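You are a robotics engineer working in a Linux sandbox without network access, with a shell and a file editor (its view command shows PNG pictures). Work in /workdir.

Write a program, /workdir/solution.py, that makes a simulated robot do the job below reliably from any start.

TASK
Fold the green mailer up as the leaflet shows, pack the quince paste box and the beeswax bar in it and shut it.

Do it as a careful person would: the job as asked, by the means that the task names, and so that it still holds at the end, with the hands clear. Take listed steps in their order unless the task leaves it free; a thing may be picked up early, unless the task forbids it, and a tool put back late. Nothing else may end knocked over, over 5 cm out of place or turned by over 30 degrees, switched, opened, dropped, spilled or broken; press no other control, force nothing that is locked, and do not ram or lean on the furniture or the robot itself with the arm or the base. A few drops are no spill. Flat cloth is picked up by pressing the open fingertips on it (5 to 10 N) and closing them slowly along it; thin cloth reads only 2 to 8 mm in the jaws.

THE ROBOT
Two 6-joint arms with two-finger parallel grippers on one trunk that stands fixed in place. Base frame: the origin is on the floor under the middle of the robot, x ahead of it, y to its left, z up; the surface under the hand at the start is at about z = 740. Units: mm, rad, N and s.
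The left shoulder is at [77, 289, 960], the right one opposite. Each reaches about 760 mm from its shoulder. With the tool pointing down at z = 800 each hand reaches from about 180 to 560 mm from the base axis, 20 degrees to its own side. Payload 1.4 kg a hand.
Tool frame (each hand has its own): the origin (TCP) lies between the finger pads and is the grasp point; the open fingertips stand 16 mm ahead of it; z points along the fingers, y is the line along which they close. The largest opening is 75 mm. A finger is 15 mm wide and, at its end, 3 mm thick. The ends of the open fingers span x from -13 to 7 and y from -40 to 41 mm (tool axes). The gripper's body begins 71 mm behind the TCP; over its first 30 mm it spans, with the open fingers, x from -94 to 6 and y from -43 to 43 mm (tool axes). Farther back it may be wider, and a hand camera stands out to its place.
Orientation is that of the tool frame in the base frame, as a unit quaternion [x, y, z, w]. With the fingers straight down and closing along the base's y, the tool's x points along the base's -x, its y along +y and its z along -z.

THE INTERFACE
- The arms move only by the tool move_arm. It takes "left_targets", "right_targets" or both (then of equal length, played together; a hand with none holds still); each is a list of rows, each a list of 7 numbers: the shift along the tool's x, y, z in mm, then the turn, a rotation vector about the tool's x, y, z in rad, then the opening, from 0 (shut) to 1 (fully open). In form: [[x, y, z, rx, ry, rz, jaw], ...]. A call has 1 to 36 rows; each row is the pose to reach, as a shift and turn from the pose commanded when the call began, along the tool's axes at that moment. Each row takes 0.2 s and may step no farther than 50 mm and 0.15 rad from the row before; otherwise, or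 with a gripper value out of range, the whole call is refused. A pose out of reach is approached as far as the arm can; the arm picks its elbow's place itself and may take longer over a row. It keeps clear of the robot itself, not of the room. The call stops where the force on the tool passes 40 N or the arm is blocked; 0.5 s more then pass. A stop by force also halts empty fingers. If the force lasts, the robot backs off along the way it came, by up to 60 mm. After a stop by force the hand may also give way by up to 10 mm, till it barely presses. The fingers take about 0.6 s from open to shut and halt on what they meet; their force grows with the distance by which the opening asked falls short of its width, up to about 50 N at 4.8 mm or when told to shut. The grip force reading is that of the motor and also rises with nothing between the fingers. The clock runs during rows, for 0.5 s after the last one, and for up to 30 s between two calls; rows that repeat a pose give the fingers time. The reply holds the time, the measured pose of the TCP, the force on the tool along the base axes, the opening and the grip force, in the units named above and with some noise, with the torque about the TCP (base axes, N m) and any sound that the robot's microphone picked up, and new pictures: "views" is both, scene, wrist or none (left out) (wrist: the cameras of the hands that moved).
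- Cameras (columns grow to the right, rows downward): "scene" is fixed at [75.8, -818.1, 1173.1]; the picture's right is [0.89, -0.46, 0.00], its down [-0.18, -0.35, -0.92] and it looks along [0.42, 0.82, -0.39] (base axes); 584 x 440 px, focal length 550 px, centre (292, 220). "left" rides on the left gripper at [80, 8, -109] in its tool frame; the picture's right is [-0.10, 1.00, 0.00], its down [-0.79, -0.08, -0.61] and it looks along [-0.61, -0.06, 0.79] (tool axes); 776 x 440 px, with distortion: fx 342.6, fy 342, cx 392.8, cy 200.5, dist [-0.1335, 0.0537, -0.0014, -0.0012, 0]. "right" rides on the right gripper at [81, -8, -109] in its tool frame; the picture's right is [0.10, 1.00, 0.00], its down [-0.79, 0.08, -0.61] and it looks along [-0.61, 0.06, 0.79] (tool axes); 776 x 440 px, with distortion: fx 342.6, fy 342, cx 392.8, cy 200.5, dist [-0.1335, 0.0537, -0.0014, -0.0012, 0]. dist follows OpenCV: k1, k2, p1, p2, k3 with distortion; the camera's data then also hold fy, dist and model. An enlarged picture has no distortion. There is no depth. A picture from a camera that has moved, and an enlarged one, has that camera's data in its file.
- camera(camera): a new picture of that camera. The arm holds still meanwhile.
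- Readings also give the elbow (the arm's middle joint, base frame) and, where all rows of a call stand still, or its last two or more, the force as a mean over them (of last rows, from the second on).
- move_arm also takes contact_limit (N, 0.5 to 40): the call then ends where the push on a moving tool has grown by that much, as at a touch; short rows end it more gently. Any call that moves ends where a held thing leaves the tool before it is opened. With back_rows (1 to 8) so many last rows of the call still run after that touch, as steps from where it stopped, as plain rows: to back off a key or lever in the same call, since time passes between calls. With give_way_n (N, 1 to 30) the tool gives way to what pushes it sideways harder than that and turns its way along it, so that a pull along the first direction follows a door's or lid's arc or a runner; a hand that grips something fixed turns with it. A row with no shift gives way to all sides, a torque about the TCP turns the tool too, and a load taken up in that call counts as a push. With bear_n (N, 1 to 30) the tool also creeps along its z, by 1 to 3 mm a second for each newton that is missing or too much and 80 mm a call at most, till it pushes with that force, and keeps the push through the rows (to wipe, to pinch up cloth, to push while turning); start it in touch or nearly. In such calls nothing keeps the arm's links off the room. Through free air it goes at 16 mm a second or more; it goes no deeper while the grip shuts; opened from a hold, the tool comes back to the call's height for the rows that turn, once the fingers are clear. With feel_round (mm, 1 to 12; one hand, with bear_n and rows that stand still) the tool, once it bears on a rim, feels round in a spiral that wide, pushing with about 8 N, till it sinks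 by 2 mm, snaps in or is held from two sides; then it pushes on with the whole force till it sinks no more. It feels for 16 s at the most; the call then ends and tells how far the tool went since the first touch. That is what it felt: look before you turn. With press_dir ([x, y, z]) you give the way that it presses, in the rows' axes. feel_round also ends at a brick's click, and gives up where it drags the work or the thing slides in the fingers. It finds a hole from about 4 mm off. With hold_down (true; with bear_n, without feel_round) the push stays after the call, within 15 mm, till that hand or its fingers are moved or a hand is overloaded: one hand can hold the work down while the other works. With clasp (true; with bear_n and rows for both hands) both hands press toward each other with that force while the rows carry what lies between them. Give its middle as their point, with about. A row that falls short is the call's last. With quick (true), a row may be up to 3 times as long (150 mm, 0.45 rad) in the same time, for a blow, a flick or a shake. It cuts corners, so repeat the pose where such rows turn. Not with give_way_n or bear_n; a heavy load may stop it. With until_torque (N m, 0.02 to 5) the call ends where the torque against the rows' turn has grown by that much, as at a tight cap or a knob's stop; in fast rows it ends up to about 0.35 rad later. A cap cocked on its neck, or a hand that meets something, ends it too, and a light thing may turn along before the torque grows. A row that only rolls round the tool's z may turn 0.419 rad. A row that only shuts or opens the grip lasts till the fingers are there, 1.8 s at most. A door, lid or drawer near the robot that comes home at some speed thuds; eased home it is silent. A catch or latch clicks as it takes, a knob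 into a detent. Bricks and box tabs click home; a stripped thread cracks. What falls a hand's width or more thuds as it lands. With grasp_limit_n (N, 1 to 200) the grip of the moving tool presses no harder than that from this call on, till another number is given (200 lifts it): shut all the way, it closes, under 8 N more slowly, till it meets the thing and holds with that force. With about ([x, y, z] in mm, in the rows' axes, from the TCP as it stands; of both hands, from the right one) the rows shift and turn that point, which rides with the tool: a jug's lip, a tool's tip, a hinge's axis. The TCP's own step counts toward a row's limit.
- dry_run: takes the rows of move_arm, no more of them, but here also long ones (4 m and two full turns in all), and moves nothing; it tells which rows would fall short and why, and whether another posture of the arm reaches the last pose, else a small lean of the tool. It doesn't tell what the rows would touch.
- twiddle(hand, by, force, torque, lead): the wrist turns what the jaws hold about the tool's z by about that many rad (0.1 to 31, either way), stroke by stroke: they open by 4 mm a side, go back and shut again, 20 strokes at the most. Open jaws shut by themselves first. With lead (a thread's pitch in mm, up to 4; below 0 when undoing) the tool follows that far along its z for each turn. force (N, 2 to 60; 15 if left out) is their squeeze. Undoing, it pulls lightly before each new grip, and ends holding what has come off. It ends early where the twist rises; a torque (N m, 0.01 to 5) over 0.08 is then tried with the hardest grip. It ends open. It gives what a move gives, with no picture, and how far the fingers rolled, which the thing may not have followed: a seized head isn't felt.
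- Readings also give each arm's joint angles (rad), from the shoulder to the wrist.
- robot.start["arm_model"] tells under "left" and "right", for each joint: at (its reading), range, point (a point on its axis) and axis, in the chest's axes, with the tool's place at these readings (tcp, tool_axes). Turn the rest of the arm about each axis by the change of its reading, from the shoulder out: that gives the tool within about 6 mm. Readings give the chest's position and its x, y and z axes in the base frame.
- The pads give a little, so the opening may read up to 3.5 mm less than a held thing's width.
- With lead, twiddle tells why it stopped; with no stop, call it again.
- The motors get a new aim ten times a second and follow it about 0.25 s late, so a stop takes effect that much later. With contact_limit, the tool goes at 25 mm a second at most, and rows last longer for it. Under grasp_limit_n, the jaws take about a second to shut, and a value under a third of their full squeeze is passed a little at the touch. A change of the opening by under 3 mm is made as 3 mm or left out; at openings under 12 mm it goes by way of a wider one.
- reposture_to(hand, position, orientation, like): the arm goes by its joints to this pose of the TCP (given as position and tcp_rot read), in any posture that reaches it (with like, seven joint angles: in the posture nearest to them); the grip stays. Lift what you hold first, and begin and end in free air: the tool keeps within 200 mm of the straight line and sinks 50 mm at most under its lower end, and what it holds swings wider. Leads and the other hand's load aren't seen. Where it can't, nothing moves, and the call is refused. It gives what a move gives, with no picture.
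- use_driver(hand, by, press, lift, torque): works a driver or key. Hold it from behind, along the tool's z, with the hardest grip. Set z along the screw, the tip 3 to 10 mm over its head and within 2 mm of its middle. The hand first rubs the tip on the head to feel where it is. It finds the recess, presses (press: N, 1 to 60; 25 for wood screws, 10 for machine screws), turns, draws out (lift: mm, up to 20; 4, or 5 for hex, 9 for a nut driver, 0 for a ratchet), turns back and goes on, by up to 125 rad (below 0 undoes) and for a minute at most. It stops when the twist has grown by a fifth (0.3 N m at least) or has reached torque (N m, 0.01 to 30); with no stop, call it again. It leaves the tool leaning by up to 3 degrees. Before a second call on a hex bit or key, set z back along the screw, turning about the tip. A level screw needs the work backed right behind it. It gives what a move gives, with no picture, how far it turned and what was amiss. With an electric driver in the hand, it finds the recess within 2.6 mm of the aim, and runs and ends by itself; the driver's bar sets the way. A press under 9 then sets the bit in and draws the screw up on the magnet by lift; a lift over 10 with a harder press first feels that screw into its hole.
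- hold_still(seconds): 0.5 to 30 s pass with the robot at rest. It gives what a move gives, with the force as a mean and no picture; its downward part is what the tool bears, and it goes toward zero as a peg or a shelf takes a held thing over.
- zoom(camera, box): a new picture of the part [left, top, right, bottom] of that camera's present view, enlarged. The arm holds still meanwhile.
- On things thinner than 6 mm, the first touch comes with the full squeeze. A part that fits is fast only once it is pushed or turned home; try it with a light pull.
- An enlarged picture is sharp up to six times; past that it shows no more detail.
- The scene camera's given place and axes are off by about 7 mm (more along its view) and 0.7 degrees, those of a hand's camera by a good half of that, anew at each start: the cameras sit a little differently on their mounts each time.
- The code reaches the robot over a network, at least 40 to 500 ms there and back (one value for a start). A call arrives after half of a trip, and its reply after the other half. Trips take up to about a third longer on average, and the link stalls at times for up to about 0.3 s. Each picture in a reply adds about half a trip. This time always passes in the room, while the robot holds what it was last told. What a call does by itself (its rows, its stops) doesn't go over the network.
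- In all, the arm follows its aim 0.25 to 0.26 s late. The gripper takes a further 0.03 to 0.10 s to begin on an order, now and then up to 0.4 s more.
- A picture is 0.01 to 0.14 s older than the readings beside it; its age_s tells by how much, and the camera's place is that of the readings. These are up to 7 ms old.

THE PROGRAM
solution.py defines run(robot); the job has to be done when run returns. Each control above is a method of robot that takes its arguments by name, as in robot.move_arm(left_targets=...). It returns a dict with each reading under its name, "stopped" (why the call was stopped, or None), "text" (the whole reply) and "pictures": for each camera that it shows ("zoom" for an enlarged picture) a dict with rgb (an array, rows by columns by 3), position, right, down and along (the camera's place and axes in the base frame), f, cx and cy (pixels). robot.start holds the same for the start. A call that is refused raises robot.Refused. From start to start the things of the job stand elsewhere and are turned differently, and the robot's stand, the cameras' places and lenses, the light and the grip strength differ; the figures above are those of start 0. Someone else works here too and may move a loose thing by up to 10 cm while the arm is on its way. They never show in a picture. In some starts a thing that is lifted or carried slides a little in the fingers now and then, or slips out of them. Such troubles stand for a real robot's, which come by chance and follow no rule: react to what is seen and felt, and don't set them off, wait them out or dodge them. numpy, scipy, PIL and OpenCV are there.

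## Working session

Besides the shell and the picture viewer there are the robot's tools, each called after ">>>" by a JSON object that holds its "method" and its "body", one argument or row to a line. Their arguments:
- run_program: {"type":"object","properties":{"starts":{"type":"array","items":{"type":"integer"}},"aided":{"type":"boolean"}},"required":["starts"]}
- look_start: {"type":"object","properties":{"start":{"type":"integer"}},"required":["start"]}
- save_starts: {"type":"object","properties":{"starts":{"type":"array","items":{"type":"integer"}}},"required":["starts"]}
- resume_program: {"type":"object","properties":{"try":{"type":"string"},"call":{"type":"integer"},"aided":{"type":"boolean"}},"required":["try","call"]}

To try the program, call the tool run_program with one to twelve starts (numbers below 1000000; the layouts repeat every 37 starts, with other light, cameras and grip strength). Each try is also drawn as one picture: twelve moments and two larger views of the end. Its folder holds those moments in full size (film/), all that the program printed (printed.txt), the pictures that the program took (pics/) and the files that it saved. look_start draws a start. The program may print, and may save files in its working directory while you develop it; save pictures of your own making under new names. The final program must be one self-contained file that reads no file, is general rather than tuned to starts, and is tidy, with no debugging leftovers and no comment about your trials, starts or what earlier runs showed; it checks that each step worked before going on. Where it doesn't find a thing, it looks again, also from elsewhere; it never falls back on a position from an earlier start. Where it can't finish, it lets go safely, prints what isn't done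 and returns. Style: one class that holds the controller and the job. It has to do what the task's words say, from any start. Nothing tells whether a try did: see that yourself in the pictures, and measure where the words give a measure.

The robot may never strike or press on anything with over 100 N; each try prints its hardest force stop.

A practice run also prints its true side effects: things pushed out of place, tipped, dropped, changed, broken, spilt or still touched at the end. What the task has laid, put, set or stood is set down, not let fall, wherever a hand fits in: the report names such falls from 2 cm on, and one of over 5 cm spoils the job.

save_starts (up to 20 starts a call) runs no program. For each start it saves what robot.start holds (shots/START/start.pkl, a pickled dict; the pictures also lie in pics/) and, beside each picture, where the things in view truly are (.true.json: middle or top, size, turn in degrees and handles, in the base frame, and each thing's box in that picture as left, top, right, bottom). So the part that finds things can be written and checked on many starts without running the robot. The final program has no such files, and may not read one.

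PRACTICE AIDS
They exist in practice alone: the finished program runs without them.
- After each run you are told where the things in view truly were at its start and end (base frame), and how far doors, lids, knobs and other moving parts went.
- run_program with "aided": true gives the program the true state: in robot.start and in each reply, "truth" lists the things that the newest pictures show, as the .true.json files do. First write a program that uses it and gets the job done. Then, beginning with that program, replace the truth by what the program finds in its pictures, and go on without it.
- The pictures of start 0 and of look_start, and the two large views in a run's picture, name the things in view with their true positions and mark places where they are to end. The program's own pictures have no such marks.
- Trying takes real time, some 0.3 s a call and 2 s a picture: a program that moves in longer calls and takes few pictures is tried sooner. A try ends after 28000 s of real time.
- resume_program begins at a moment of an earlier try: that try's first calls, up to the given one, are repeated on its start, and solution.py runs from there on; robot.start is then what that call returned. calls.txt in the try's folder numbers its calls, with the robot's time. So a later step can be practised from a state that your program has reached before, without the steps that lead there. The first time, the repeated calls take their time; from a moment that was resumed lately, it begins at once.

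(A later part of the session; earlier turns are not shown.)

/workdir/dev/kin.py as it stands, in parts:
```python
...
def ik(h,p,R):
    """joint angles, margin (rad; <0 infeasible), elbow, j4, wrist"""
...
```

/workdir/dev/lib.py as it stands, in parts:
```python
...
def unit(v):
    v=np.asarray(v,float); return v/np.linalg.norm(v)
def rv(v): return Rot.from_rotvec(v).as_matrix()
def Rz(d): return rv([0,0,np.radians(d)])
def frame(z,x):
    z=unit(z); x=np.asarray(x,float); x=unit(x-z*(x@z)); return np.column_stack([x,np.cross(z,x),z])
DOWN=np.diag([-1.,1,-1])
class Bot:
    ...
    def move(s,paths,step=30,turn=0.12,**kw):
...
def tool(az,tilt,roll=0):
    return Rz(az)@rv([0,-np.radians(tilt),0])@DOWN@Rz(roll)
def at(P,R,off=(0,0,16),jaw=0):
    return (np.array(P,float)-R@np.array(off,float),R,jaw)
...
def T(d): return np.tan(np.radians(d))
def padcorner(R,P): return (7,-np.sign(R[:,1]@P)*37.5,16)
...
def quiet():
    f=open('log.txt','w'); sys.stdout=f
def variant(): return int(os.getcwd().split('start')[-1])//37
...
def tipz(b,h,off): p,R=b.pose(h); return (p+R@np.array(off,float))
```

```bash
cd /workdir; for d in runs/019*; do echo == $d; cut -c1-190 $d/log.txt; done
```

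```text
== runs/019_start115
742.579911290371 744.4617679476229 1.437632588121737
down [261.6 -24.6 742.1] [335.7 -35.7 743.3] [-2.6, -0.7, 24.0] [-0.1, 0.15, 0.05]
   box [395.0, -9.0, 741.0] -99.0 0 {}
shut 73.0 6.9 [-0.3, -0.6, 24.3]
   box [395.0, -9.0, 741.0] -99.0 0 {}
roll 52.4 0.1 [-2.8, -2.7, 4.4] [274.7 -26.6 776.3] [338.4 -37.  738. ]
   box [393.0, -8.0, 741.0] -99.0 0 {}
   box [393.0, -8.0, 742.0] -99.0 0 {}
down [260.5 -23.3 742.6] [334.6 -35.  744.3] [2.3, 1.3, 21.8] [-0.08, 0.85, 0.05]
   box [393.0, -8.0, 742.0] -99.0 0 {}
shut 52.8 5.6 [-0.9, 1.6, 22.4]
   box [393.0, -8.0, 742.0] -99.0 0 {}
roll 51.7 0.1 [-4.2, -2.5, 1.7] [270.4 -23.6 776.3] [334.3 -34.7 738.6]
   box [396.0, -8.0, 742.0] -99.0 0 {}
   box [396.0, -8.0, 742.0] -99.0 0 {}
== runs/019_start4
hold tip [445.5 -13.8 754. ] lag [ 3.6 -2.1  0. ] F [4.0, 4.5, 24.4]
land [257.3 -16.9 743.7] [-0.2, -0.1, 6.5]
in [ 2.9  8.8 -0.9] [-10.7, 2.9, 7.8]
 right p [262.6 -17.6 759.9] cmd-p [27.8 -2.3  0.4] rot err [-1. -7.  1.] F [-10.7, 2.9, 7.8] open 0.0 
   box [395.0, -9.0, 741.0] -99.0 0 {}
  !! ['right hand out of reach, approached as far as the arm can: row 2 (row 2: the arm would meet the other arm; short by 5.0 mm and 0.0 rad)']
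top [ 0.7 27.1 35.4] [-0.3, 0.7, -2.2]   box [395.0, -10.0, 741.0] -99.0 0 {}
   box [395.0, -10.0, 741.0] -99.0 0 {}
land [262.  -17.  743.7] [-0.2, 0.0, 6.4]
in [ 3.9  6.1 -0.9] [-12.8, 2.1, 5.8]
 right p [265.1 -18.5 760. ] cmd-p [31.2 -3.3  0.2] rot err [-1.9 -9.1  1.6] F [-12.8, 2.1, 5.8] open 0.0 
   box [396.0, -11.0, 741.0] -98.0 0 {}
  !! ['right hand out of reach, approached as far as the arm can: row 2 (row 2: the arm would meet the other arm; short by 10.0 mm and 0.0 rad)']
top [ 5.6 10.7 27.7] [-6.4, 0.8, -3.7]   box [398.0, -12.0, 747.0] -98.0 5 {'row': 1, 'bw': 5, 'low': 1, 'fw': 9}
   box [397.0, -12.0, 741.0] -98.0 0 {}
== runs/019_start41
hold tip [446.1 -13.  754.4] lag [ 3.  -2.9  0. ] F [1.7, 7.5, 25.0]
land [256.7 -16.9 743.6] [-2.5, -3.1, 6.4]
in [ 3.1  9.5 -1. ] [-11.7, 0.9, 6.1]
 right p [262.6 -17.9 759.6] cmd-p [27.8 -2.   0.5] rot err [-0.8 -6.9  0.9] F [-11.7, 0.9, 6.1] open 0.0 
   box [395.0, -9.0, 741.0] -99.0 0 {}
up [2.9 9.5 0.3] [-8.4, 0.9, -0.6]   box [395.0, -9.0, 741.0] -99.0 0 {}
up [ 4.2 10.9  3.5] [-7.3, 0.5, -2.9]   box [396.0, -10.0, 741.0] -99.0 0 {'fw': 2}
up [ 4.1 10.9  7.1] [-5.6, 2.1, -2.6]   box [396.0, -10.0, 742.0] -99.0 0 {'fw': 5}
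up [ 4.2 11.2 10.7] [-5.7, 0.8, -2.7]   box [396.0, -10.0, 741.0] -98.0 0 {}
up [-0.8 36.4 19.8] [-0.2, 0.3, -1.3]   box [396.0, -10.0, 741.0] -98.0 0 {}
   box [396.0, -10.0, 741.0] -98.0 0 {}
land [258.9 -20.1 743.6] [-1.6, -2.3, 6.9]
in [ 4.2  9.6 -1.1] [-11.6, 0.6, 4.4]
 right p [265.3 -22.1 759.6] cmd-p [32.3 -1.3  0.5] rot err [-1.1 -8.5  1.4] F [-11.6, 0.6, 4.4] open 0.0 
   box [396.0, -11.0, 741.0] -98.0 0 {}
up [ 5.1 10.6  0.1] [-10.4, 0.3, 0.2]   box [397.0, -12.0, 741.0] -98.0 0 {}
up [ 5.7 11.   3.9] [-6.9, 1.6, -2.6]   box [397.0, -12.0, 742.0] -97.0 0 {'fw': 3}
up [ 5.8 11.6  7.3] [-7.2, 0.9, -4.1]   box [397.0, -12.0, 742.0] -97.0 0 {'fw': 6}
up [ 6.4 12.4 11.4] [-6.1, 3.2, -3.1]   box [398.0, -13.0, 742.0] -97.0 1 {'bw': 1, 'fw': 7}
up [ 1.7 39.  19.9] [1.1, 1.3, -1.9]   box [398.0, -13.0, 741.0] -97.0 0 {}
   box [398.0, -13.0, 741.0] -97.0 0 {}
== runs/019_start78
hold tip [446.7 -15.  753.8] lag [ 2.4 -0.9  0. ] F [4.0, 5.2, 25.5]
  !! ['right hand out of reach, approached as far as the arm can: row 5 (row 5: the arm would meet the other arm; short by 13.0 mm and 0.0 rad)']
land [255.  -28.5 780.2] [0.8, 0.2, 1.4]
in [ 1.3 39.1 -9.3] [-2.3, -2.4, 1.3]
 right p [324.4 -31.1 797.9] cmd-p [-1.2  0.9  9.1] rot err [0.1 0.3 0.9] F [-2.3, -2.4, 1.3] open 75.0 
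   box [395.0, -9.0, 741.0] -99.0 0 {}
  !! ['right hand out of reach, approached as far as the arm can: row 1 (row 1: the arm would meet the other arm; short by 21.0 mm and 0.0 rad)']
top [ 1.  38.7 -8. ] [0.7, 0.5, -1.1]   box [395.0, -9.0, 741.0] -99.0 0 {}
   box [395.0, -9.0, 741.0] -99.0 0 {}
  !! ['right hand out of reach, approached as far as the arm can: row 1 (row 1: the arm would meet the other arm; short by 5.0 mm and 0.0 rad)']
land [254.8 -20.4 769.3] [0.5, 0.0, 1.4]
in [ 2.  43.8 -9.9] [-3.0, -2.6, 1.5]
 right p [328.5 -24.6 786.7] cmd-p [0.4 2.7 9.7] rot err [0.6 0.3 0.9] F [-3.0, -2.6, 1.5] open 75.0 
   box [395.0, -9.0, 741.0] -99.0 0 {}
  !! ['right hand out of reach, approached as far as the arm can: row 1 (row 1: the arm would meet the other arm; short by 16.0 mm and 0.0 rad)']
top [ 0.9 43.1 -5.1] [-0.7, -0.6, -1.6]   box [395.0, -9.0, 741.0] -99.0 0 {}
   box [395.0, -9.0, 741.0] -99.0 0 {}
```

```bash
cd /workdir
for r in 012 013; do echo == $r; cut -c1-170 runs/${r}_start5/printed.txt | tail -32; done; sed -n 1,60p runs/013_start5/solution.py
```

```text
== 012
hold left p [440.8 -95.4 762.7] cmd-p [ 1.  -0.3  0. ] rot err [ 0.1 -0.1 -0.3] F [-2.2, 1.2, 21.5] open 0.0 
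-- 20 1
land right p [ 430.1 -353.   768.8] cmd-p [-1.4  0.9  0. ] rot err [ 0.3 -0.1 -0.3] F [-0.6, -0.5, 6.5] open 74.9 
   box [440.0, -136.0, 741.0] -93.0 0 {}
in right p [ 429.9 -342.2  766.6] cmd-p [ 0.1 16.   2.2] rot err [ 4.2 -0.3 -1.2] F [3.3, -6.9, 3.8] open 74.9 
   box [440.0, -136.0, 741.0] -93.0 0 {}
up right p [ 430.8 -336.7  768.5] cmd-p [-0.7 11.5  4.3] rot err [ 3.  -0.3 -0.7] F [-0.2, -3.8, -0.9] open 74.9 
   box [440.0, -136.0, 741.0] -93.0 0 {}
up right p [ 431.1 -336.2  770.6] cmd-p [-1.  12.   6.2] rot err [ 3.  -0.1 -0.8] F [-0.8, -4.6, -3.2] open 74.9 
   box [440.0, -136.0, 741.0] -93.0 0 {'row': 1}
up right p [ 430.8 -336.   775.8] cmd-p [-0.6 12.8  5. ] rot err [ 3.2 -0.1 -0.8] F [2.8, -4.7, -1.0] open 74.9 
   box [440.0, -136.0, 741.0] -93.0 0 {'riw': 1, 'rwt': 1, 'row': 2}
-- 20 1
land right p [ 343.1 -259.8  769.9] cmd-p [ 0.3 -0.7  0. ] rot err [-0.3  0.2 -0.1] F [-0.1, -0.4, 5.5] open 74.9 
   box [440.0, -136.0, 741.0] -93.0 0 {'riw': 1, 'rwt': 1}
in right p [ 342.2 -245.6  767.5] cmd-p [ 2.5 11.   2.4] rot err [ 3.4 -0.1 -0.7] F [0.4, -6.9, 3.9] open 74.9 
   box [441.0, -136.0, 741.0] -93.0 0 {'riw': 1, 'rwt': 1}
up right p [ 342.2 -245.4  768.9] cmd-p [ 2.6 11.8  5. ] rot err [ 3.5  0.1 -0.6] F [1.9, -5.9, -1.2] open 74.9 
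   box [441.0, -136.0, 741.0] -93.0 0 {'riw': 1, 'rwt': 1, 'rfe': 1}
up right p [ 342.1 -244.8  772.6] cmd-p [ 2.7 12.2  5.3] rot err [ 3.8  0.1 -0.8] F [0.4, -7.5, -1.9] open 74.9 
   box [441.0, -136.0, 741.0] -93.0 0 {'riw': 1, 'rwt': 1, 'rfe': 5}
up right p [ 342.6 -244.2  775.8] cmd-p [ 2.3 12.6  6.1] rot err [ 4.  -0.2 -0.7] F [0.2, -7.1, -0.5] open 74.9 
   box [441.0, -136.0, 741.0] -93.0 0 {'riw': 1, 'rwt': 1, 'rfe': 9}
== 013
-- 20 1
(138, 15) tip [ 344.4 -245.6  779.2] lag [0.2 9.  4.7] F [0.5, -2.8, -1.7]   box [440.0, -136.0, 741.0] -93.0 0 {'rfe': 12}
(128, 25) tip [ 344.2 -241.1  787.8] lag [ 0.9 14.5  6.1] F [-0.8, -5.9, -2.3]   box [440.0, -136.0, 741.0] -93.0 0 {'rfe': 22}
(112, 28) tip [ 339.8 -231.8  791.8] lag [ 6.2 21.2  5.1] F [0.0, -7.7, 2.6]   box [439.0, -135.0, 741.0] -95.0 0 {'rfe': 28}
(140, 28) tip [ 345.2 -239.3  795.7] lag [-0.7  0.7  1.2] F [2.3, 0.2, -0.5]   box [439.0, -135.0, 741.0] -95.0 0 {'rfe': 9}
(104, 28) tip [ 347.4 -201.5  798. ] lag [-1.  -1.1 -1.1] F [-2.6, -0.6, 0.7]   box [439.0, -135.0, 741.0] -95.0 0 {'rfe': 9}
(140, 28) tip [ 346.1 -238.   797.7] lag [-1.6 -0.6 -0.8] F [-0.2, 0.8, -1.2]   box [439.0, -135.0, 741.0] -95.0 0 {'rfe': 9}
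(95, 28) tip [ 346.9 -193.2  797.7] lag [-0.  -0.4 -0.8] F [-1.8, -1.6, 2.0]   box [440.0, -135.0, 741.0] -95.0 0 {'rfe': 9}
(140, 28) tip [ 346.3 -239.5  796.2] lag [-1.8  0.9  0.7] F [-1.1, 0.1, -0.6]   box [440.0, -135.0, 741.0] -95.0 0 {'rfe': 9}
(85, 28) tip [ 348.4 -184.1  797.9] lag [-1.   0.5 -1. ] F [-1.6, -0.8, 1.4]   box [440.0, -135.0, 741.0] -95.0 0 {'rfe': 9}
(140, 28) tip [ 346.1 -239.   796.2] lag [-1.6  0.4  0.7] F [-0.2, 0.2, -1.5]   box [440.0, -135.0, 741.0] -95.0 0 {'rfe': 9}
(75, 28) tip [ 348.4 -174.2  798.3] lag [-0.5  0.6 -1.4] F [-2.9, -0.6, 0.4]   box [440.0, -135.0, 741.0] -95.0 0 {'rfe': 9}
(140, 28) tip [ 347.8 -238.7  795.7] lag [-3.3  0.1  1.2] F [-1.1, 0.4, 0.7]   box [440.0, -135.0, 741.0] -95.0 0 {'rfe': 9}
-- 20 1
(224, 20) tip [ 425.  -334.8  784.4] lag [-1.7  9.1  4.5] F [0.2, -0.8, -2.5]   box [440.0, -135.0, 741.0] -95.0 0 {'riw': 2, 'rwt': 3, 'rfe': 9, 'row': 4}
(218, 40) tip [ 425.8 -329.3  804.2] lag [-2.   9.6  4.7] F [-1.0, -3.7, -1.0]   box [440.0, -135.0, 741.0] -95.0 0 {'riw': 8, 'rwt': 8, 'rfe': 9, 'row': 8}
(195, 45) tip [ 426.7 -316.   809.9] lag [-0.9 19.2  4. ] F [-0.6, -8.4, 3.5]   box [440.0, -135.0, 741.0] -95.0 0 {'riw': 23, 'rwt': 19, 'rfe': 9}
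(170, 45) tip [ 426.8 -307.5  809.2] lag [ 1.2 35.6  4.7] F [2.1, -12.7, 10.2]   box [440.0, -135.0, 741.0] -95.0 0 {'riw': 32, 'rwt': 15, 'rfe': 9}
(200, 45) tip [ 426.9 -316.8  810.6] lag [-1.5 15.   3.3] F [-0.5, -3.4, 2.9]   box [440.0, -135.0, 741.0] -95.0 0 {'riw': 29, 'rwt': 14, 'rfe': 9}
(140, 45) tip [ 427.4 -282.4  817.1] lag [ 3.2 40.4 -3.2] F [0.3, -10.9, 27.3]   box [440.0, -135.0, 741.0] -95.0 0 {'riw': 72, 'rfe': 9}
(200, 45) tip [ 427.1 -314.8  811.9] lag [-1.7 13.   2. ] F [-3.4, -2.3, 3.9]   box [440.0, -135.0, 741.0] -95.0 0 {'riw': 43, 'rwt': 3, 'rfe': 9}
(120, 45) tip [ 434.4 -225.2  813. ] lag [-2.   3.1  0.9] F [-0.8, -1.6, 2.3]   box [440.0, -135.0, 741.0] -95.0 0 {'riw': 125, 'rwt': 14, 'rfe': 9, 'row': 3}
(200, 45) tip [ 429.3 -301.3  813.9] lag [-3.9 -0.5 -0. ] F [-2.7, 0.1, -0.4]   box [440.0, -135.0, 741.0] -95.0 0 {'riw': 66, 'rwt': 7, 'rfe': 9, 'row': 1}
(100, 45) tip [ 435.6 -204.5  814.2] lag [-1.5  2.3 -0.3] F [-2.7, 0.1, 0.6]   box [441.0, -135.0, 741.0] -95.0 0 {'riw': 68, 'rwt': 5, 'rfe': 9}
(200, 45) tip [ 428.9 -301.1  813.5] lag [-3.5 -0.7  0.4] F [-3.9, 1.1, 0.8]   box [441.0, -135.0, 741.0] -95.0 0 {'riw': 50, 'rwt': 4, 'rfe': 9}
(85, 45) tip [ 437.4 -186.5  813.1] lag [-2.  -0.7  0.8] F [-3.4, -0.3, 0.4]   box [441.0, -135.0, 741.0] -95.0 0 {'riw': 53, 'rwt': 4, 'rfe': 9}
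(200, 45) tip [ 428.3 -302.5  813.7] lag [-2.9  0.7  0.2] F [-2.7, 1.8, 0.1]   box [441.0, -136.0, 741.0] -95.0 0 {'riw': 50, 'rwt': 4, 'rfe': 9}
import sys,os
sys.path.insert(0,'/workdir/dev')
from lib import *
def run(robot):
    b=Bot(robot)
    c,M=mailer(b); W=lambda *p:c+M@np.array(p,float)
    RL=tool(-50,25)
    b.move({'left':[at(W(-70,20,150),RL),at(W(-70,20,12),RL,(7,0,16))]})
    press(b,'left',20,rows=10,hold_down=True)
    for tilt,jaw,x,y,pts in ((20,1,148,-90,[(138,15),(128,25),(112,28),(140,28),(104,28),(140,28),(95,28),(140,28),(85,28),(140,28),(75,28),(140,28)]),
                             (20,1,235,0,[(224,20),(218,40),(195,45),(170,45),(200,45),(140,45),(200,45),(120,45),(200,45),(100,45),(200,45),(85,45),(200,45)])):
        c,M=mailer(b);U=-M[:,0]
        RR=M@rv([0,np.radians(tilt),0])@tool(90,0)
        sg=-np.sign(RR[:,1]@U); off=(0,sg*(37.5*jaw+3),16)
        print('--',tilt,jaw)
        b.move({'right':[at(W(x+14,y,120),RR,off,jaw),at(W(x+14,y,4),RR,off,jaw)]})
        press(b,'right',4,rows=10)
        rel(b,'right',U*26,bear=2,step=1.5)
        for u,z in pts:
            b.move({'right':[at(W(u,y,z),RR,off,jaw)]},step=4); short(b,'right',(u,z)); look(b,W(110,y,50),330)
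        rel(b,'right',-U*25+Z*120)
```

```bash
cd /workdir; ls runs/019_start78/film runs/019_start78/pics | head -40; python3 -c "
from PIL import Image
im=Image.open('runs/019_start78/film.png'); print(im.size)
w,h=im.size
im.crop((0,int(h*0.58),w,h)).save('pics/m.png')"
```

```text
runs/019_start78/film:
00_0s.png
01_0s.png
02_7s.png
03_7s.png
04_7s.png
05_13s.png
06_13s.png
07_20s.png
08_20s.png
09_20s.png
10_22s.png
11_22s.png

runs/019_start78/pics:
000_left.json
000_left.png
000_right.json
000_right.png
000_scene.json
000_scene.png
008_zoom.json
008_zoom.png
010_zoom.json
010_zoom.png
012_zoom.json
012_zoom.png
017_zoom.json
017_zoom.png
019_zoom.json
019_zoom.png
021_zoom.json
021_zoom.png
(1280, 1000)
```

View /workdir/pics/m.png

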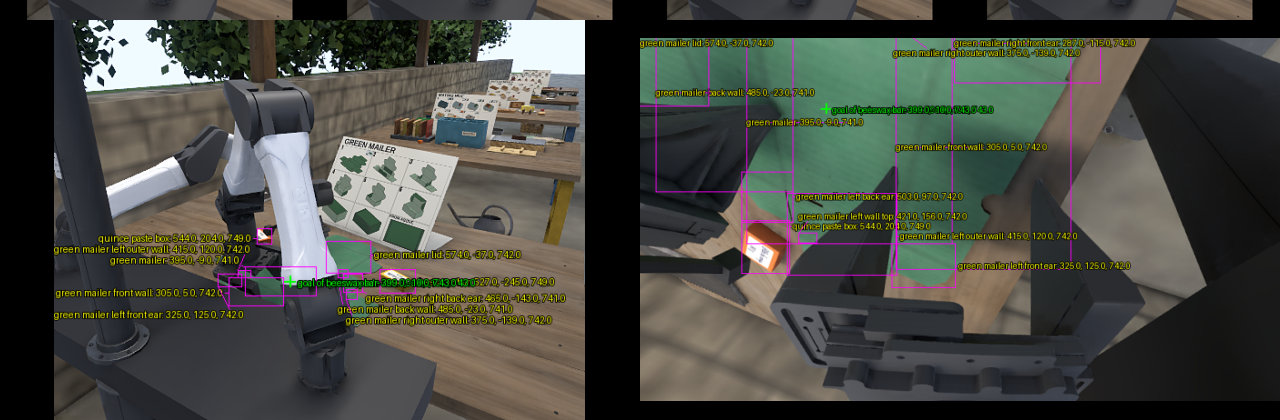

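```bash
cd /workdir; cat > solution.py <<'E'
import sys,os,time
sys.path.insert(0,'/workdir/dev')
from lib import *
def run(robot):
    b=Bot(robot); rng=np.random.default_rng(1); out=[]
    def rows(h,ps):
        p0,R0=b.cmd[h]
        return [[*map(float,R0.T@(p-p0)),*map(float,Rot.from_matrix(R0.T@R).as_rotvec()),j] for p,R,j in ps]
    def ori(h):
        s=1 if h=='right' else -1
        az=s*rng.uniform(-30,120); t=rng.uniform(-15,45); l=rng.uniform(-35,35)
        return Rz(az)@rv([np.radians(l),0,0])@tool(0,t)
    t0=time.time()
    while len(out)<260:
        body=len(out)>=200
        RA,RB=ori('left'),ori('right'); ja,jb=rng.integers(2,size=2).astype(float)
        A=np.array([rng.uniform(300,480),rng.uniform(-20,80),rng.uniform(756,830)])
        a=np.radians(rng.uniform(-175,-20)); d=unit([np.cos(a),np.sin(a),rng.uniform(0,.3)])
        PB=[A+d*r for r in np.linspace(280,10,34)]
        if body:
            A=np.array([350,400,900.]); RA=DOWN; y=rng.uniform(-330,30); z=rng.uniform(756,900)
            PB=[np.array([x,y,z]) for x in np.linspace(380,116,34)]
        ok=[ik('right',p,RB)[1]>0.03 for p in PB]
        if ik('left',A,RA)[1]<0.05 or not all(ok[:20]): continue
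        L=[(np.array([330,250,880.]),RA,ja),(A,RA,ja)]+[(A,RA,ja)]*34
        Rr=[(np.array([330,-280,880.]),RB,jb),(PB[0],RB,jb)]+[(p,RB,jb) for p in PB]
        try: t=robot.dry_run(left_targets=rows('left',L),right_targets=rows('right',Rr))['text']
        except robot.Refused as e: t='REFUSED '+str(e)
        out.append(dict(A=A,RA=RA,ja=ja,PB=PB,RB=RB,jb=jb,text=t,body=body))
        if len(out)==1: print(t[:600])
        pickle.dump(out,open('probe.pkl','wb'))
        if time.time()-t0>420: break
    print(len(out),time.time()-t0)
E
```

```text
(no output)
```

>>> {"method": "run_program", "body": {
  "starts": [4]
}}

```text
start 4: the program ran to its end; ended at 134 s after 260 calls; force stops 0; side effects: none; picture: runs/020_start4/film.png
truly, at the start (base frame, mm): green mailer middle [395.0, -9.0, 741.0], turned -99.0 degrees; quince paste box middle [544.0, 204.0, 749.0], turned 60.0 degrees; green mailer inside top [399.0, -9.0, 743.0], turned -99.0 degrees; beeswax bar middle [527.0, -245.0, 749.0], turned 70.0 degrees; green mailer right inner wall middle [364.0, -208.0, 741.0], turned to 0.0 degrees (shut 90.0, open 0.0); green mailer left inner wall middle [427.0, 191.0, 741.0], turned to 0.0 degrees (shut 90.0, open 0.0); green mailer right wall top middle [369.0, -174.0, 741.0], turned to 0.0 degrees (shut 90.0, open 0.0); green mailer left wall top middle [421.0, 156.0, 741.0], turned to 0.0 degrees (shut 90.0, open 0.0); green mailer right outer wall middle [375.0, -138.0, 741.0], turned to -0.0 degrees (shut 90.0, open 0.0); green mailer right front ear middle [287.0, -114.0, 741.0], turned to -0.0 degrees (shut 90.0, open 0.0); green mailer left front ear middle [325.0, 125.0, 741.0], turned to -0.0 degrees (shut 90.0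, open 0.0)
truly, at the end (base frame, mm): green mailer middle [395.0, -9.0, 741.0], turned -99.0 degrees; quince paste box middle [544.0, 204.0, 749.0], turned 60.0 degrees; green mailer inside top [399.0, -9.0, 743.0], turned -99.0 degrees; beeswax bar middle [527.0, -245.0, 749.0], turned 70.0 degrees; green mailer right inner wall middle [364.0, -208.0, 741.0], turned to 0.0 degrees (shut 90.0, open 0.0); green mailer left inner wall middle [427.0, 191.0, 741.0], turned to 0.0 degrees (shut 90.0, open 0.0); green mailer right wall top middle [369.0, -174.0, 741.0], turned to 0.0 degrees (shut 90.0, open 0.0); green mailer left wall top middle [421.0, 156.0, 741.0], turned to 0.0 degrees (shut 90.0, open 0.0); green mailer right outer wall middle [375.0, -138.0, 741.0], turned to -0.0 degrees (shut 90.0, open 0.0); green mailer right front ear middle [287.0, -114.0, 741.0], turned to -0.0 degrees (shut 90.0, open 0.0); green mailer left front ear middle [325.0, 125.0, 741.0], turned to -0.0 degrees (shut 90.0, open 0.0)
truly, parts that move: green mailer right inner wall turns from 90 (shut) to 0 (open) degrees: 0 at the start, 0 to 0 on the way, 0 at the end; green mailer left inner wall turns from 90 (shut) to 0 (open) degrees: 0 at the start, 0 to 0 on the way, 0 at the end; green mailer right wall top turns from 90 (shut) to 0 (open) degrees: 0 at the start, 0 to 0 on the way, 0 at the end; green mailer left wall top turns from 90 (shut) to 0 (open) degrees: 0 at the start, 0 to 0 on the way, 0 at the end; green mailer right outer wall turns from 90 (shut) to 0 (open) degrees: -0 at the start, -0 to -0 on the way, -0 at the end; green mailer right front ear turns from 90 (shut) to 0 (open) degrees: -0 at the start, -0 to -0 on the way, -0 at the end; green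 mailer left front ear turns from 90 (shut) to 0 (open) degrees: -0 at the start, -0 to -0 on the way, -0 at the end
right hand would fall short: row 29, 30, 31, 32, 33, 34, 35, 36 (row 29: the arm would meet the other arm; short by 7.0 mm and 0.0 rad; another posture of the arm reaches the last pose)
260 383.5663661956787
```

```bash
cd /workdir/dev; cat > probe_fit.py <<'E'
from lib import *
import re,collections
D=pickle.load(open('../runs/020_start4/probe.pkl','rb'))
S=[];B=[];cnt=collections.Counter()
for d in D:
    m=re.search(r'right hand would fall short: row (\d+).*?\(row \d+: (.*?); short by ([\d.]+) mm',d['text'])
    if not m: cnt[(d['body'],'none',d['text'][:40])]+=1; continue
    r=int(m[1]); cnt[(d['body'],m[2][:40],r>3,'left hand' in d['text'])]+=1
    if r>3 and 'left hand' not in d['text']:
        p=d['PB'][r-3]; e=unit(d['PB'][0]-d['PB'][1]); p=p+e*min(float(m[3]),9)
        if 'other arm' in m[2]: S.append((d['A'],d['RA'],d['ja'],p,d['RB'],d['jb']))
        elif 'body' in m[2]: B.append((p,d['RB'],d['jb']))
for k,v in cnt.items(): print(k,v)
pickle.dump((S,B),open('probe_pts.pkl','wb'))
print(np.percentile([np.linalg.norm(s[0]-s[3]) for s in S],[0,10,50,90,100]))
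E
python3 probe_fit.py
cat > probe_fit2.py <<'E'
from lib import *
from scipy.optimize import least_squares
S,B=pickle.load(open('probe_pts.pkl','rb'))
A=np.array([s[0] for s in S]);RA=np.array([s[1] for s in S]);P=np.array([s[3] for s in S]);RB=np.array([s[4] for s in S])
ja=np.array([s[2] for s in S]);jb=np.array([s[5] for s in S])
def links(h,Ps,Rs):
    o=[]
    for p,R in zip(Ps,Rs):
        q,m,E,J4,W=ik(h,p,R); o.append([E+(J4-E)*t for t in np.linspace(0,1,8)]+[(J4+W)/2,W])
    return np.array(o)
LA,LB=links('left',A,RA),links('right',P,RB)
def res(x,K):
    c=x[:3*K].reshape(K,3); r=x[3*K:4*K]; rl=np.r_[np.full(8,x[-2]),x[-1],x[-1]]
    a=np.concatenate([A[:,None]+np.einsum('nij,kj->nki',RA,c),LA],1); b=np.concatenate([P[:,None]+np.einsum('nij,kj->nki',RB,c*[1,1,1]),LB],1)
    rr=np.r_[r,rl]
    d=np.linalg.norm(a[:,:,None]-b[:,None],axis=-1)-rr[:,None]-rr[None]
    return d.reshape(len(A),-1).min(1)
best={}
rng=np.random.default_rng(0)
for K in (2,4,6,8):
    for t in range(12):
        c=np.array([[-44,0,-90],[0,0,-5],[-44,40,-85],[-44,-40,-85],[80,0,-110],[-20,0,-45],[-44,0,-130],[-80,0,-85]])[:K]+rng.normal(0,10,(K,3))
        x=np.r_[c.ravel(),np.full(K,45.)+rng.normal(0,8,K),45,45]
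        f=least_squares(res,x,args=(K,),loss='soft_l1',f_scale=4,max_nfev=60)
        if K not in best or f.cost<best[K].cost: best[K]=f
    f=best[K]; print(K,np.sqrt(np.mean(f.fun**2)),np.percentile(f.fun,[0,5,50,95,100])); print(np.c_[f.x[:3*K].reshape(K,3),f.x[3*K:4*K]],f.x[-2:])
    print([ (a,b,np.round(f.fun[(ja==a)&(jb==b)].mean(),1)) for a in (0,1) for b in (0,1)])
E
python3 probe_fit2.py
```

```text
(False, 'the arm would meet the other arm', True, False) 103
(False, 'none', 'every row is in reach') 17
(False, "the arm would meet the robot's body", False, True) 3
(False, "the arm would meet the robot's body", False, False) 58
(False, 'joint 6 at its end (1 is at the shoulder', False, False) 5
(False, "the arm would meet the robot's body", True, False) 5
(False, 'the arm would meet the other arm', False, True) 2
(False, 'joint 4 at its end (1 is at the shoulder', False, False) 2
(False, 'none', 'left hand would fall short: row 2, 3, 4,') 1
(False, 'the arm would meet the other arm', True, True) 2
(False, 'none', 'left hand would fall short: row 1 (row 1') 1
(False, 'joint 4 at its end (1 is at the shoulder', True, True) 1
(True, "the arm would meet the robot's body", True, False) 57
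(True, 'joint 6 at its end (1 is at the shoulder', False, False) 2
(True, 'none', 'every row is in reach') 1
[ 14.   43.5 125.4 228.5 272.6]
2 13.634124542244187 [-33.2 -22.7   0.3  20.8  58.3]
[[-41.7 -20.6 -98.8  41. ]
 [-28.   80.1   7.6  21. ]] [35.3 67.1]
[(0, 0, np.float64(3.6)), (0, 1, np.float64(-0.3)), (1, 0, np.float64(-2.2)), (1, 1, np.float64(0.6))]
4 9.497575905815653 [-30.3 -19.8  -0.   13.   36. ]
[[  7.1 -53.6 -30.7  16.4]
 [ 63.  111.   -2.8  13.7]
 [ -0.7  62.9 -50.4   9.7]
 [-85.9 -38.2 -31.3  20.5]] [42.9 65.7]
[(0, 0, np.float64(0.6)), (0, 1, np.float64(-1.0)), (1, 0, np.float64(-0.7)), (1, 1, np.float64(-1.7))]
6 11.51312140474948 [-19.  -12.2   0.1  14.2  75.8]
[[  -1.9   20.8  -59.8  -45.8]
 [  48.3   73.   -24.7   22.3]
 [ -74.6  194.9 -154.3    5.3]
 [-108.  -149.8 -237.4    0.7]
 [  56.1   39.7 -168.5  -36. ]
 [ -49.3   -5.2 -162.6   66. ]] [18.  37.2]
[(0, 0, np.float64(5.3)), (0, 1, np.float64(0.3)), (1, 0, np.float64(-1.7)), (1, 1, np.float64(1.0))]
8 9.873942792316855 [-33.1 -21.5   0.   14.4  28.8]
[[ -43.8    9.2  -76.    13.1]
 [-127.2   29.6  -24.4    3.9]
 [  33.9    6.7 -141.7   16.5]
 [-145.9   -6.9 -165.4  -82.9]
 [  78.8  115.8  -28.8   12.7]
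 [   6.7   11.1  -62.3   26.8]
 [ -36.8   10.5 -135.1   29.1]
 [-108.8   53.7 -316.8   -2.1]] [28.5 67.1]
[(0, 0, np.float64(-0.5)), (0, 1, np.float64(-0.8)), (1, 0, np.float64(-0.4)), (1, 1, np.float64(0.2))]
```

```bash
cd /workdir/dev; cat > probe_fit3.py <<'E'
from lib import *
from scipy.optimize import least_squares
S,B=pickle.load(open('probe_pts.pkl','rb'))
def pts(h,p,R):
    q,m,E,J4,W=ik(h,p,R)
    return dict(tcp=p,body=p+R@[-44,0,-86],W=W,J4=J4,cam=p+R@[80,0,-109],rack=p+R@[-94,0,-86],fa=(E+2*J4)/3)
a=[pts('left',s[0],s[1]) for s in S]; b=[pts('right',s[3],s[4]) for s in S]
ks=list(a[0])
print(ks)
for k in ks:
    print(k.ljust(5),[tuple(np.percentile([min(np.linalg.norm(x[k]-y[j]),np.linalg.norm(x[j]-y[k])) for x,y in zip(a,b)],[0,10]).round().astype(int).tolist()) for j in ks])
print('body')
for p,R,j in sorted(B,key=lambda t:t[0][1]):
    x=pts('right',p,R); print(*[f"{k}{np.round(x[k]).astype(int)}" for k in ('tcp','body','W','cam','rack')],j)
E
python3 probe_fit3.py | cut -c1-170
```

```text
['tcp', 'body', 'W', 'J4', 'cam', 'rack', 'fa']
tcp   [(14, 44), (87, 98), (131, 165), (200, 223), (96, 123), (60, 106), (233, 273)]
body  [(87, 98), (42, 76), (99, 115), (132, 165), (33, 96), (30, 48), (164, 195)]
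W     [(131, 165), (99, 115), (110, 126), (86, 137), (54, 106), (55, 77), (136, 160)]
J4    [(200, 223), (132, 165), (86, 137), (92, 127), (119, 162), (118, 127), (77, 146)]
cam   [(96, 123), (33, 96), (54, 106), (119, 162), (26, 129), (26, 73), (170, 209)]
rack  [(60, 106), (30, 48), (55, 77), (118, 127), (26, 73), (26, 53), (125, 166)]
fa    [(233, 273), (164, 195), (136, 160), (77, 146), (170, 209), (125, 166), (143, 200)]
body
tcp[ 223 -317  857] body[ 227 -299  952] W[ 195 -299 1027] cam[ 113 -348  929] rack[ 269 -280  970] 1.0
tcp[ 205 -296  854] body[ 251 -280  938] W[ 286 -304 1006] cam[ 239 -405  927] rack[ 260 -232  950] 1.0
tcp[ 237 -290  857] body[ 271 -325  941] W[ 261 -351 1016] cam[ 146 -314  954] rack[ 320 -332  944] 1.0
tcp[ 265 -289  876] body[ 243 -276  969] W[ 191 -260 1029] cam[ 136 -260  904] rack[ 280 -281 1003] 1.0
tcp[ 300 -288  757] body[ 312 -255  847] W[ 284 -235  920] cam[ 189 -281  834] rack[ 358 -242  861] 0.0
tcp[ 192 -284  791] body[ 232 -235  864] W[ 229 -193  933] cam[ 108 -234  884] rack[ 282 -231  864] 1.0
tcp[ 204 -282  804] body[ 246 -278  891] W[ 259 -306  966] cam[ 172 -380  891] rack[ 277 -240  900] 1.0
tcp[ 165 -280  862] body[ 230 -256  930] W[ 253 -221  999] cam[ 121 -205  966] rack[ 277 -273  923] 0.0
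tcp[ 201 -275  803] body[ 243 -252  886] W[ 250 -256  967] cam[ 148 -329  914] rack[ 283 -221  884] 0.0
tcp[ 207 -274  786] body[ 239 -290  876] W[ 230 -319  951] cam[ 122 -339  869] rack[ 284 -274  887] 0.0
tcp[ 227 -268  813] body[ 238 -217  895] W[ 222 -201  972] cam[ 155 -308  920] rack[ 270 -178  894] 1.0
tcp[ 205 -267  867] body[ 210 -212  946] W[ 208 -202 1026] cam[ 193 -331  985] rack[ 216 -163  940] 1.0
tcp[ 211 -264  795] body[ 234 -242  886] W[ 266 -259  958] cam[ 274 -360  866] rack[ 221 -197  902] 0.0
tcp[ 197 -258  844] body[ 221 -301  926] W[ 207 -351  988] cam[ 106 -342  897] rack[ 267 -290  945] 1.0
tcp[ 191 -242  856] body[ 242 -257  936] W[ 256 -294 1007] cam[ 144 -336  941] rack[ 283 -230  942] 0.0
tcp[ 205 -237  843] body[ 242 -190  919] W[ 272 -187  994] cam[ 234 -312  952] rack[ 249 -141  915] 1.0
tcp[ 245 -235  759] body[ 297 -198  831] W[ 306 -155  899] cam[ 178 -162  851] rack[ 346 -207  831] 0.0
tcp[ 172 -234  842] body[ 217 -227  927] W[ 218 -219 1007] cam[  94 -222  952] rack[ 267 -228  926] 0.0
tcp[ 169 -232  870] body[ 197 -212  960] W[ 183 -195 1038] cam[  71 -211  961] rack[ 247 -211  969] 0.0
tcp[ 189 -231  816] body[ 248 -250  890] W[ 265 -280  963] cam[ 136 -299  921] rack[ 295 -233  886] 1.0
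tcp[ 221 -227  880] body[ 228 -278  962] W[ 201 -332 1015] cam[ 119 -312  908] rack[ 269 -271  990] 1.0
tcp[ 178 -221  897] body[ 145 -202  986] W[ 124 -224 1061] cam[ 169 -326  982] rack[ 133 -154  996] 0.0
tcp[ 176 -208  797] body[ 234 -241  866] W[ 249 -268  940] cam[ 119 -234  916] rack[ 283 -247  854] 1.0
tcp[ 237 -205  864] body[ 255 -206  959] W[ 237 -225 1035] cam[ 145 -266  942] rack[ 297 -183  974] 1.0
tcp[ 213 -191  771] body[ 242 -138  846] W[ 258 -128  925] cam[ 212 -252  892] rack[256 -91 837] 1.0
tcp[ 189 -183  771] body[ 264 -180  832] W[ 305 -205  897] cam[ 187 -271  874] rack[ 299 -146  823] 0.0
tcp[ 229 -183  818] body[ 241 -234  900] W[ 214 -270  967] cam[ 118 -210  890] rack[ 288 -247  911] 0.0
tcp[ 197 -181  858] body[ 231 -171  948] W[ 228 -183 1027] cam[ 126 -239  957] rack[ 273 -144  953] 1.0
tcp[ 234 -179  811] body[ 233 -106  874] W[209 -70 943] cam[ 156 -194  920] rack[262 -66 864] 1.0
tcp[ 192 -178  829] body[ 207 -131  912] W[182 -95 979] cam[  82 -144  900] rack[ 254 -122  925] 1.0
tcp[ 176 -166  799] body[ 235 -183  873] W[ 250 -204  949] cam[ 118 -206  914] rack[ 284 -176  865] 1.0
tcp[ 245 -163  762] body[ 222 -147  855] W[ 201 -171  929] cam[ 220 -272  839] rack[220 -99 870] 0.0
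tcp[ 157 -163  881] body[ 175 -183  974] W[ 153 -207 1048] cam[  53 -208  955] rack[ 222 -175  990] 1.0
tcp[ 252 -157  776] body[ 268 -192  864] W[ 256 -244  924] cam[ 182 -266  812] rack[ 302 -167  892] 0.0
tcp[ 207 -131  844] body[ 246 -150  930] W[ 269 -201  989] cam[ 213 -261  880] rack[ 261 -111  957] 0.0
tcp[ 157 -126  887] body[186 -81 967] W[ 174  -32 1030] cam[ 66 -48 948] rack[233 -88 981] 1.0
tcp[ 266 -122  786] body[ 233 -118  876] W[ 216 -151  948] cam[ 268 -238  856] rack[217 -74 893] 0.0
tcp[ 321 -118  816] body[290 -71 894] W[233 -48 946] cam[ 189 -127  844] rack[324 -45 920] 0.0
tcp[ 252 -116  768] body[ 237 -128  862] W[ 236 -173  929] cam[ 277 -239  817] rack[221 -89 888] 1.0
tcp[ 310 -110  811] body[ 296 -156  895] W[ 250 -177  958] cam[187 -99 866] rack[ 334 -181  914] 1.0
tcp[ 285 -108  843] body[ 257 -119  935] W[ 210 -151  992] cam[ 180 -190  865] rack[283 -94 970] 1.0
tcp[ 124 -105  885] body[109 -81 978] W[  61  -64 1040] cam[ -5 -92 923] rack[ 149  -75 1007] 1.0
tcp[237 -93 758] body[284 -98 842] W[ 290 -119  920] cam[ 172 -154  860] rack[330 -78 844] 1.0
tcp[282 -88 774] body[227 -50 843] W[192 -51 916] cam[ 268 -161  887] rack[206  -5 834] 0.0
tcp[218 -79 810] body[236 -31 892] W[221 -11 968] cam[ 135 -103  914] rack[275   1 891] 1.0
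tcp[173 -75 869] body[173 -65 965] W[ 137  -62 1037] cam[ 53 -85 932] rack[217 -56 987] 0.0
tcp[205 -67 838] body[227 -67 933] W[ 231 -103 1005] cam[ 182 -182  905] rack[245 -25 952] 0.0
tcp[257 -65 794] body[270 -83 888] W[ 254 -123  956] cam[ 181 -163  848] rack[304 -56 911] 0.0
tcp[259 -62 762] body[229 -36 850] W[188 -49 918] cam[ 182 -151  828] rack[243   9 866] 1.0
tcp[204 -54 822] body[232 -47 914] W[227 -66 993] cam[ 136 -128  912] rack[270 -16 924] 1.0
tcp[160 -49 889] body[131 -30 979] W[  97  -51 1049] cam[ 103 -151  956] rack[139  16 996] 0.0
tcp[196 -46 888] body[160   6 961] W[ 131   13 1036] cam[ 164 -114 1000] rack[156  55 954] 0.0
tcp[295 -28 763] body[289 -25 859] W[252 -41 929] cam[186 -86 818] rack[326  -2 883] 0.0
tcp[274 -27 780] body[221 -37 860] W[182 -82 914] cam[ 242 -153  815] rack[207   4 884] 0.0
tcp[227 -22 796] body[236 -31 891] W[233 -73 960] cam[ 202 -145  848] rack[249  10 917] 0.0
tcp[292 -15 846] body[265 -65 924] W[210 -93 976] cam[160 -16 875] rack[301 -88 950] 1.0
tcp[194 -15 853] body[233 -11 942] W[ 237  -32 1019] cam[137 -92 949] rack[272  20 948] 1.0
tcp[201   5 794] body[215 -29 883] W[189 -49 957] cam[ 92  -2 873] rack[261 -42 895] 1.0
tcp[176   8 778] body[227   7 860] W[235  11 940] cam[107  25 893] rack[277  -1 855] 0.0
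tcp[188  22 775] body[214  33 868] W[197  43 946] cam[ 88  34 865] rack[263  34 878] 1.0
tcp[202  23 844] body[195 -23 929] W[153 -53 991] cam[ 78   7 895] rack[238 -39 950] 0.0
tcp[301  24 764] body[258  57 844] W[199  57 899] cam[186 -37 801] rack[280  95 868] 0.0
```

```bash
cd /workdir/dev; cat > probe_fit4.py <<'E'
from lib import *
S,B=pickle.load(open('probe_pts.pkl','rb'))
def pts(h,p,R):
    q,m,E,J4,W=ik(h,p,R)
    return dict(tcp=p,body=p+R@[-44,0,-86],W=W,J4=J4,cam=p+R@[80,0,-109],rack=p+R@[-94,0,-86],fa=(E+2*J4)/3,E=E)
M=Rz(-99);U,V=M[:,0],M[:,1];c=np.array([395,-9,740.]);W=lambda *p:c+M@np.array(p,float)
RA=frame(-Z+U*T(30)-V*T(15),-U); a=pts('left',*at(W(0,50,0),RA,(7,0,16))[:2])
RB=frame(-Z+V*T(15)-U*T(12),U+V*T(10)); b=pts('right',*at(W(40,-134,40),RB,padcorner(RB,V))[:2])
RB=frame(-Z+V*T(5)-U*T(12),U+V*T(10)); b2=pts('right',*at(W(30,-105,35),RB,(7,0,16))[:2])
for k in a: print(k,a[k],b[k],b2[k])
o=[]
for s in S:
    a,b=pts('left',s[0],s[1]),pts('right',s[3],s[4])
    D={(k,j):np.linalg.norm(a[k]-b[j]) for k in a for j in b}
    o.append((D['body','body'],D['W','W'],D['J4','J4'],D['tcp','tcp'],min(D['cam',k] for k in a),min(D[k,'cam'] for k in a),s[2],s[5],*(s[1].T@(b['body']-a['body'])),*(s[4].T@(a['body']-b['body']))))
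o=np.array(sorted(o)); print(o[:12].round()); print(o[-25:].round())
E
python3 probe_fit4.py
```

```text
tcp [449.1 -15.9 756.8] [287.4 -22.6 807. ] [284.5 -18.4 791.9]
body [474.3 -16.4 850. ] [260.4   7.2 894.8] [272.7   8.3 884. ]
W [498.5  19.8 918. ] [237.7  -5.8 971.2] [263.2  -7.3 962.6]
J4 [499.4  19.2 992. ] [ 226.8  -23.9 1042.1] [ 253.8  -20.9 1034.7]
cam [482.7 103.3 811.1] [ 261.6 -118.9  898.3] [ 275.  -117.8  883.1]
rack [473.7 -60.5 873.6] [257.3  56.6 902.2] [270.6  57.4 893.4]
fa [ 429.6   63.8 1006.5] [ 193.1  -79.7 1095.2] [ 216.5  -74.6 1087.6]
E [ 290.   153.  1035.4] [ 125.7 -191.3 1201.3] [ 141.9 -182.  1193.2]
[[ 42. 138. 165.  14. 138. 142.   1.   1. -34.   1.  26. -26.  23.  24.]
 [ 58. 139. 182.  42. 142. 153.   1.   0. -30. -49.  10. -33. -31.  37.]
 [ 62. 141. 172.  44. 167. 132.   0.   1. -51.  10.  34. -12.  58.  17.]
 [ 63. 123. 160.  33. 141. 165.   1.   0. -21. -58.  11. -25.  46.  35.]
 [ 65. 126. 169.  31. 154. 102.   1.   1. -52.  21.  32.  32.  54.  14.]
 [ 68. 138. 172.  44. 163. 114.   1.   1. -55.  18.  36.  12.  63.  22.]
 [ 69. 135. 149.  14. 125. 125.   1.   0. -24. -58.  29.   3.  63.  28.]
 [ 70. 136. 145.  44. 163. 115.   0.   0. -42.  52.  22.  -4.  64.  27.]
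 [ 72. 156. 226.  54. 164. 159.   0.   1. -59.  28.  30. -53.  22.  44.]
 [ 76. 126. 175.  91. 156. 185.   0.   0. -42. -55.  30. -71.  20.  17.]
 [ 76. 136. 179.  46. 175. 147.   1.   0. -46. -47.  38.  -8.  73.  17.]
 [ 77. 147. 184.  74. 142. 175.   0.   1. -39. -50.  43. -70. -22.  22.]]
[[ 146.  143.  142.  235.  224.  216.    1.    0. -144.    4.   19. -139.   34.  -24.]
 [ 149.  132.  128.  254.  216.  218.    0.    1. -134.   59.  -29. -134.   62.  -17.]
 [ 149.  113.   92.  179.  129.   38.    0.    0.  -89.  114.  -35.  142.  -32.  -33.]
 [ 152.  125.  101.  213.  224.  143.    0.    1.  -77.  112.  -69.   21.  150.   16.]
 [ 155.  155.  152.  239.  225.  218.    0.    0. -130.  -68.   50. -135.  -44.  -61.]
 [ 157.  168.  179.  196.  243.  220.    1.    0. -108.  -74.   86.  -60.  126.  -70.]
 [ 157.  155.  138.  154.  216.   72.    0.    1.  -77.  123.  -60.  119.   89.   51.]
 [ 161.  128.  100.  213.  207.  109.    1.    0. -149.   -4.  -61.  107.  121.   -6.]
 [ 161.  123.  121.  183.   93.   93.    1.    0.   28. -146.  -62.   47.  153.  -16.]
 [ 162.  182.  230.  182.  165.  241.    0.    0.   -7. -121. -107.  -74.  -15.  143.]
 [ 164.  146.  146.  273.  222.  244.    0.    0. -141.  -21.  -82. -156.  -41.   34.]
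 [ 165.  126.  119.  229.  254.  100.    1.    1. -151.   52.  -44.   88.  135.  -37.]
 [ 170.  133.  139.  238.  265.  121.    1.    0. -143.   82.  -42.   56.  155.  -42.]
 [ 174.  151.  171.  223.  126.  229.    0.    0.   86.  -80. -129. -156.   22.   75.]
 [ 175.  155.  153.  228.  209.  246.    0.    1.   -6. -148.  -93. -111.  126.   48.]
 [ 175.  175.  181.  207.  273.  150.    1.    1. -131.   88.  -76.   40.  159.   63.]
 [ 179.  126.  103.  243.  191.  143.    0.    1. -119. -103.  -84.   98.  146.  -34.]
 [ 180.  140.  136.  273.  262.  221.    0.    0.  -96. -135.  -70.  -85.  156.  -27.]
 [ 189.  126.  114.  244.  133.   73.    1.    1.  -68. -110. -137.  176.   64.  -18.]
 [ 190.  217.  222.  235.  259.  238.    0.    0. -155.   -2. -111.  -91.  -65.  154.]
 [ 191.  185.  157.  223.  182.  273.    0.    0.   52. -163.   84. -153.   58.  -98.]
 [ 191.  190.  201.  219.  200.  167.    0.    0.  -75. -137. -111.   17.  166.   93.]
 [ 192.  218.  207.  189.  235.  193.    1.    0. -143. -105.  -72.   41.  131.  134.]
 [ 192.  196.  221.  220.  180.  274.    1.    1.   18. -140. -131. -131.  -22.  139.]
 [ 196.  137.  152.  261.  169.  169.    0.    1.   48. -150. -116.  -32.  190.  -36.]]
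```

```bash
cd /workdir; cat runs/019_start78/calls.txt | head -8; cat > solution.py <<'E'
import sys,os,time
sys.path.insert(0,'/workdir/dev')
from lib import *
def run(robot):
    b=Bot(robot)
    M=Rz(-99);U,V=M[:,0],M[:,1];c=np.array([395,-9,740.]);W=lambda *p:c+M@np.array(p,float)
    def rows(h,ps):
        p0,R0=b.cmd[h]
        return [[*map(float,R0.T@(p-p0)),*map(float,Rot.from_matrix(R0.T@R).as_rotvec()),j] for p,R,j in ps]
    print(b.last['left_joint angles'],b.last['left_elbow'],b.last['right_joint angles'],b.last['right_elbow'])
    RB=frame(-Z+V*T(15)-U*T(12),U+V*T(10)); off=padcorner(RB,V)
    for v in (-160,-134,-90,-50):
      for z in (5,40,90):
        ps=[at(W(u,v,z),RB,off,1) for u in np.arange(130,-41,-5)]
        print(v,z,robot.dry_run(right_targets=rows('right',ps))['text'].replace('right hand would fall short','')[:10],robot.dry_run(right_targets=rows('right',ps))['text'][-150:].split('(')[-1][:70])
    b.move({'right':[at(W(120,-134,40),RB,off,1),at(W(0,-134,40),RB,off,1)]},step=5); print((tipz(b,'right',off)-c)@M, b.last['right_joint angles'])
    b.move({'left':[(b.cmd['left'][0]+Z*15,)]})
    b.move({'right':[at(W(0,-134,40),RB,off,1)]},step=5); print((tipz(b,'right',off)-c)@M)
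    robot.camera(camera='left');robot.camera(camera='right')
E
```

```text
1 4.8 s move_arm
2 7.4 s move_arm
3 9.0 s move_arm
4 10.8 s move_arm
5 12.9 s move_arm
6 13.0 s zoom
7 13.8 s move_arm
8 13.8 s zoom
```

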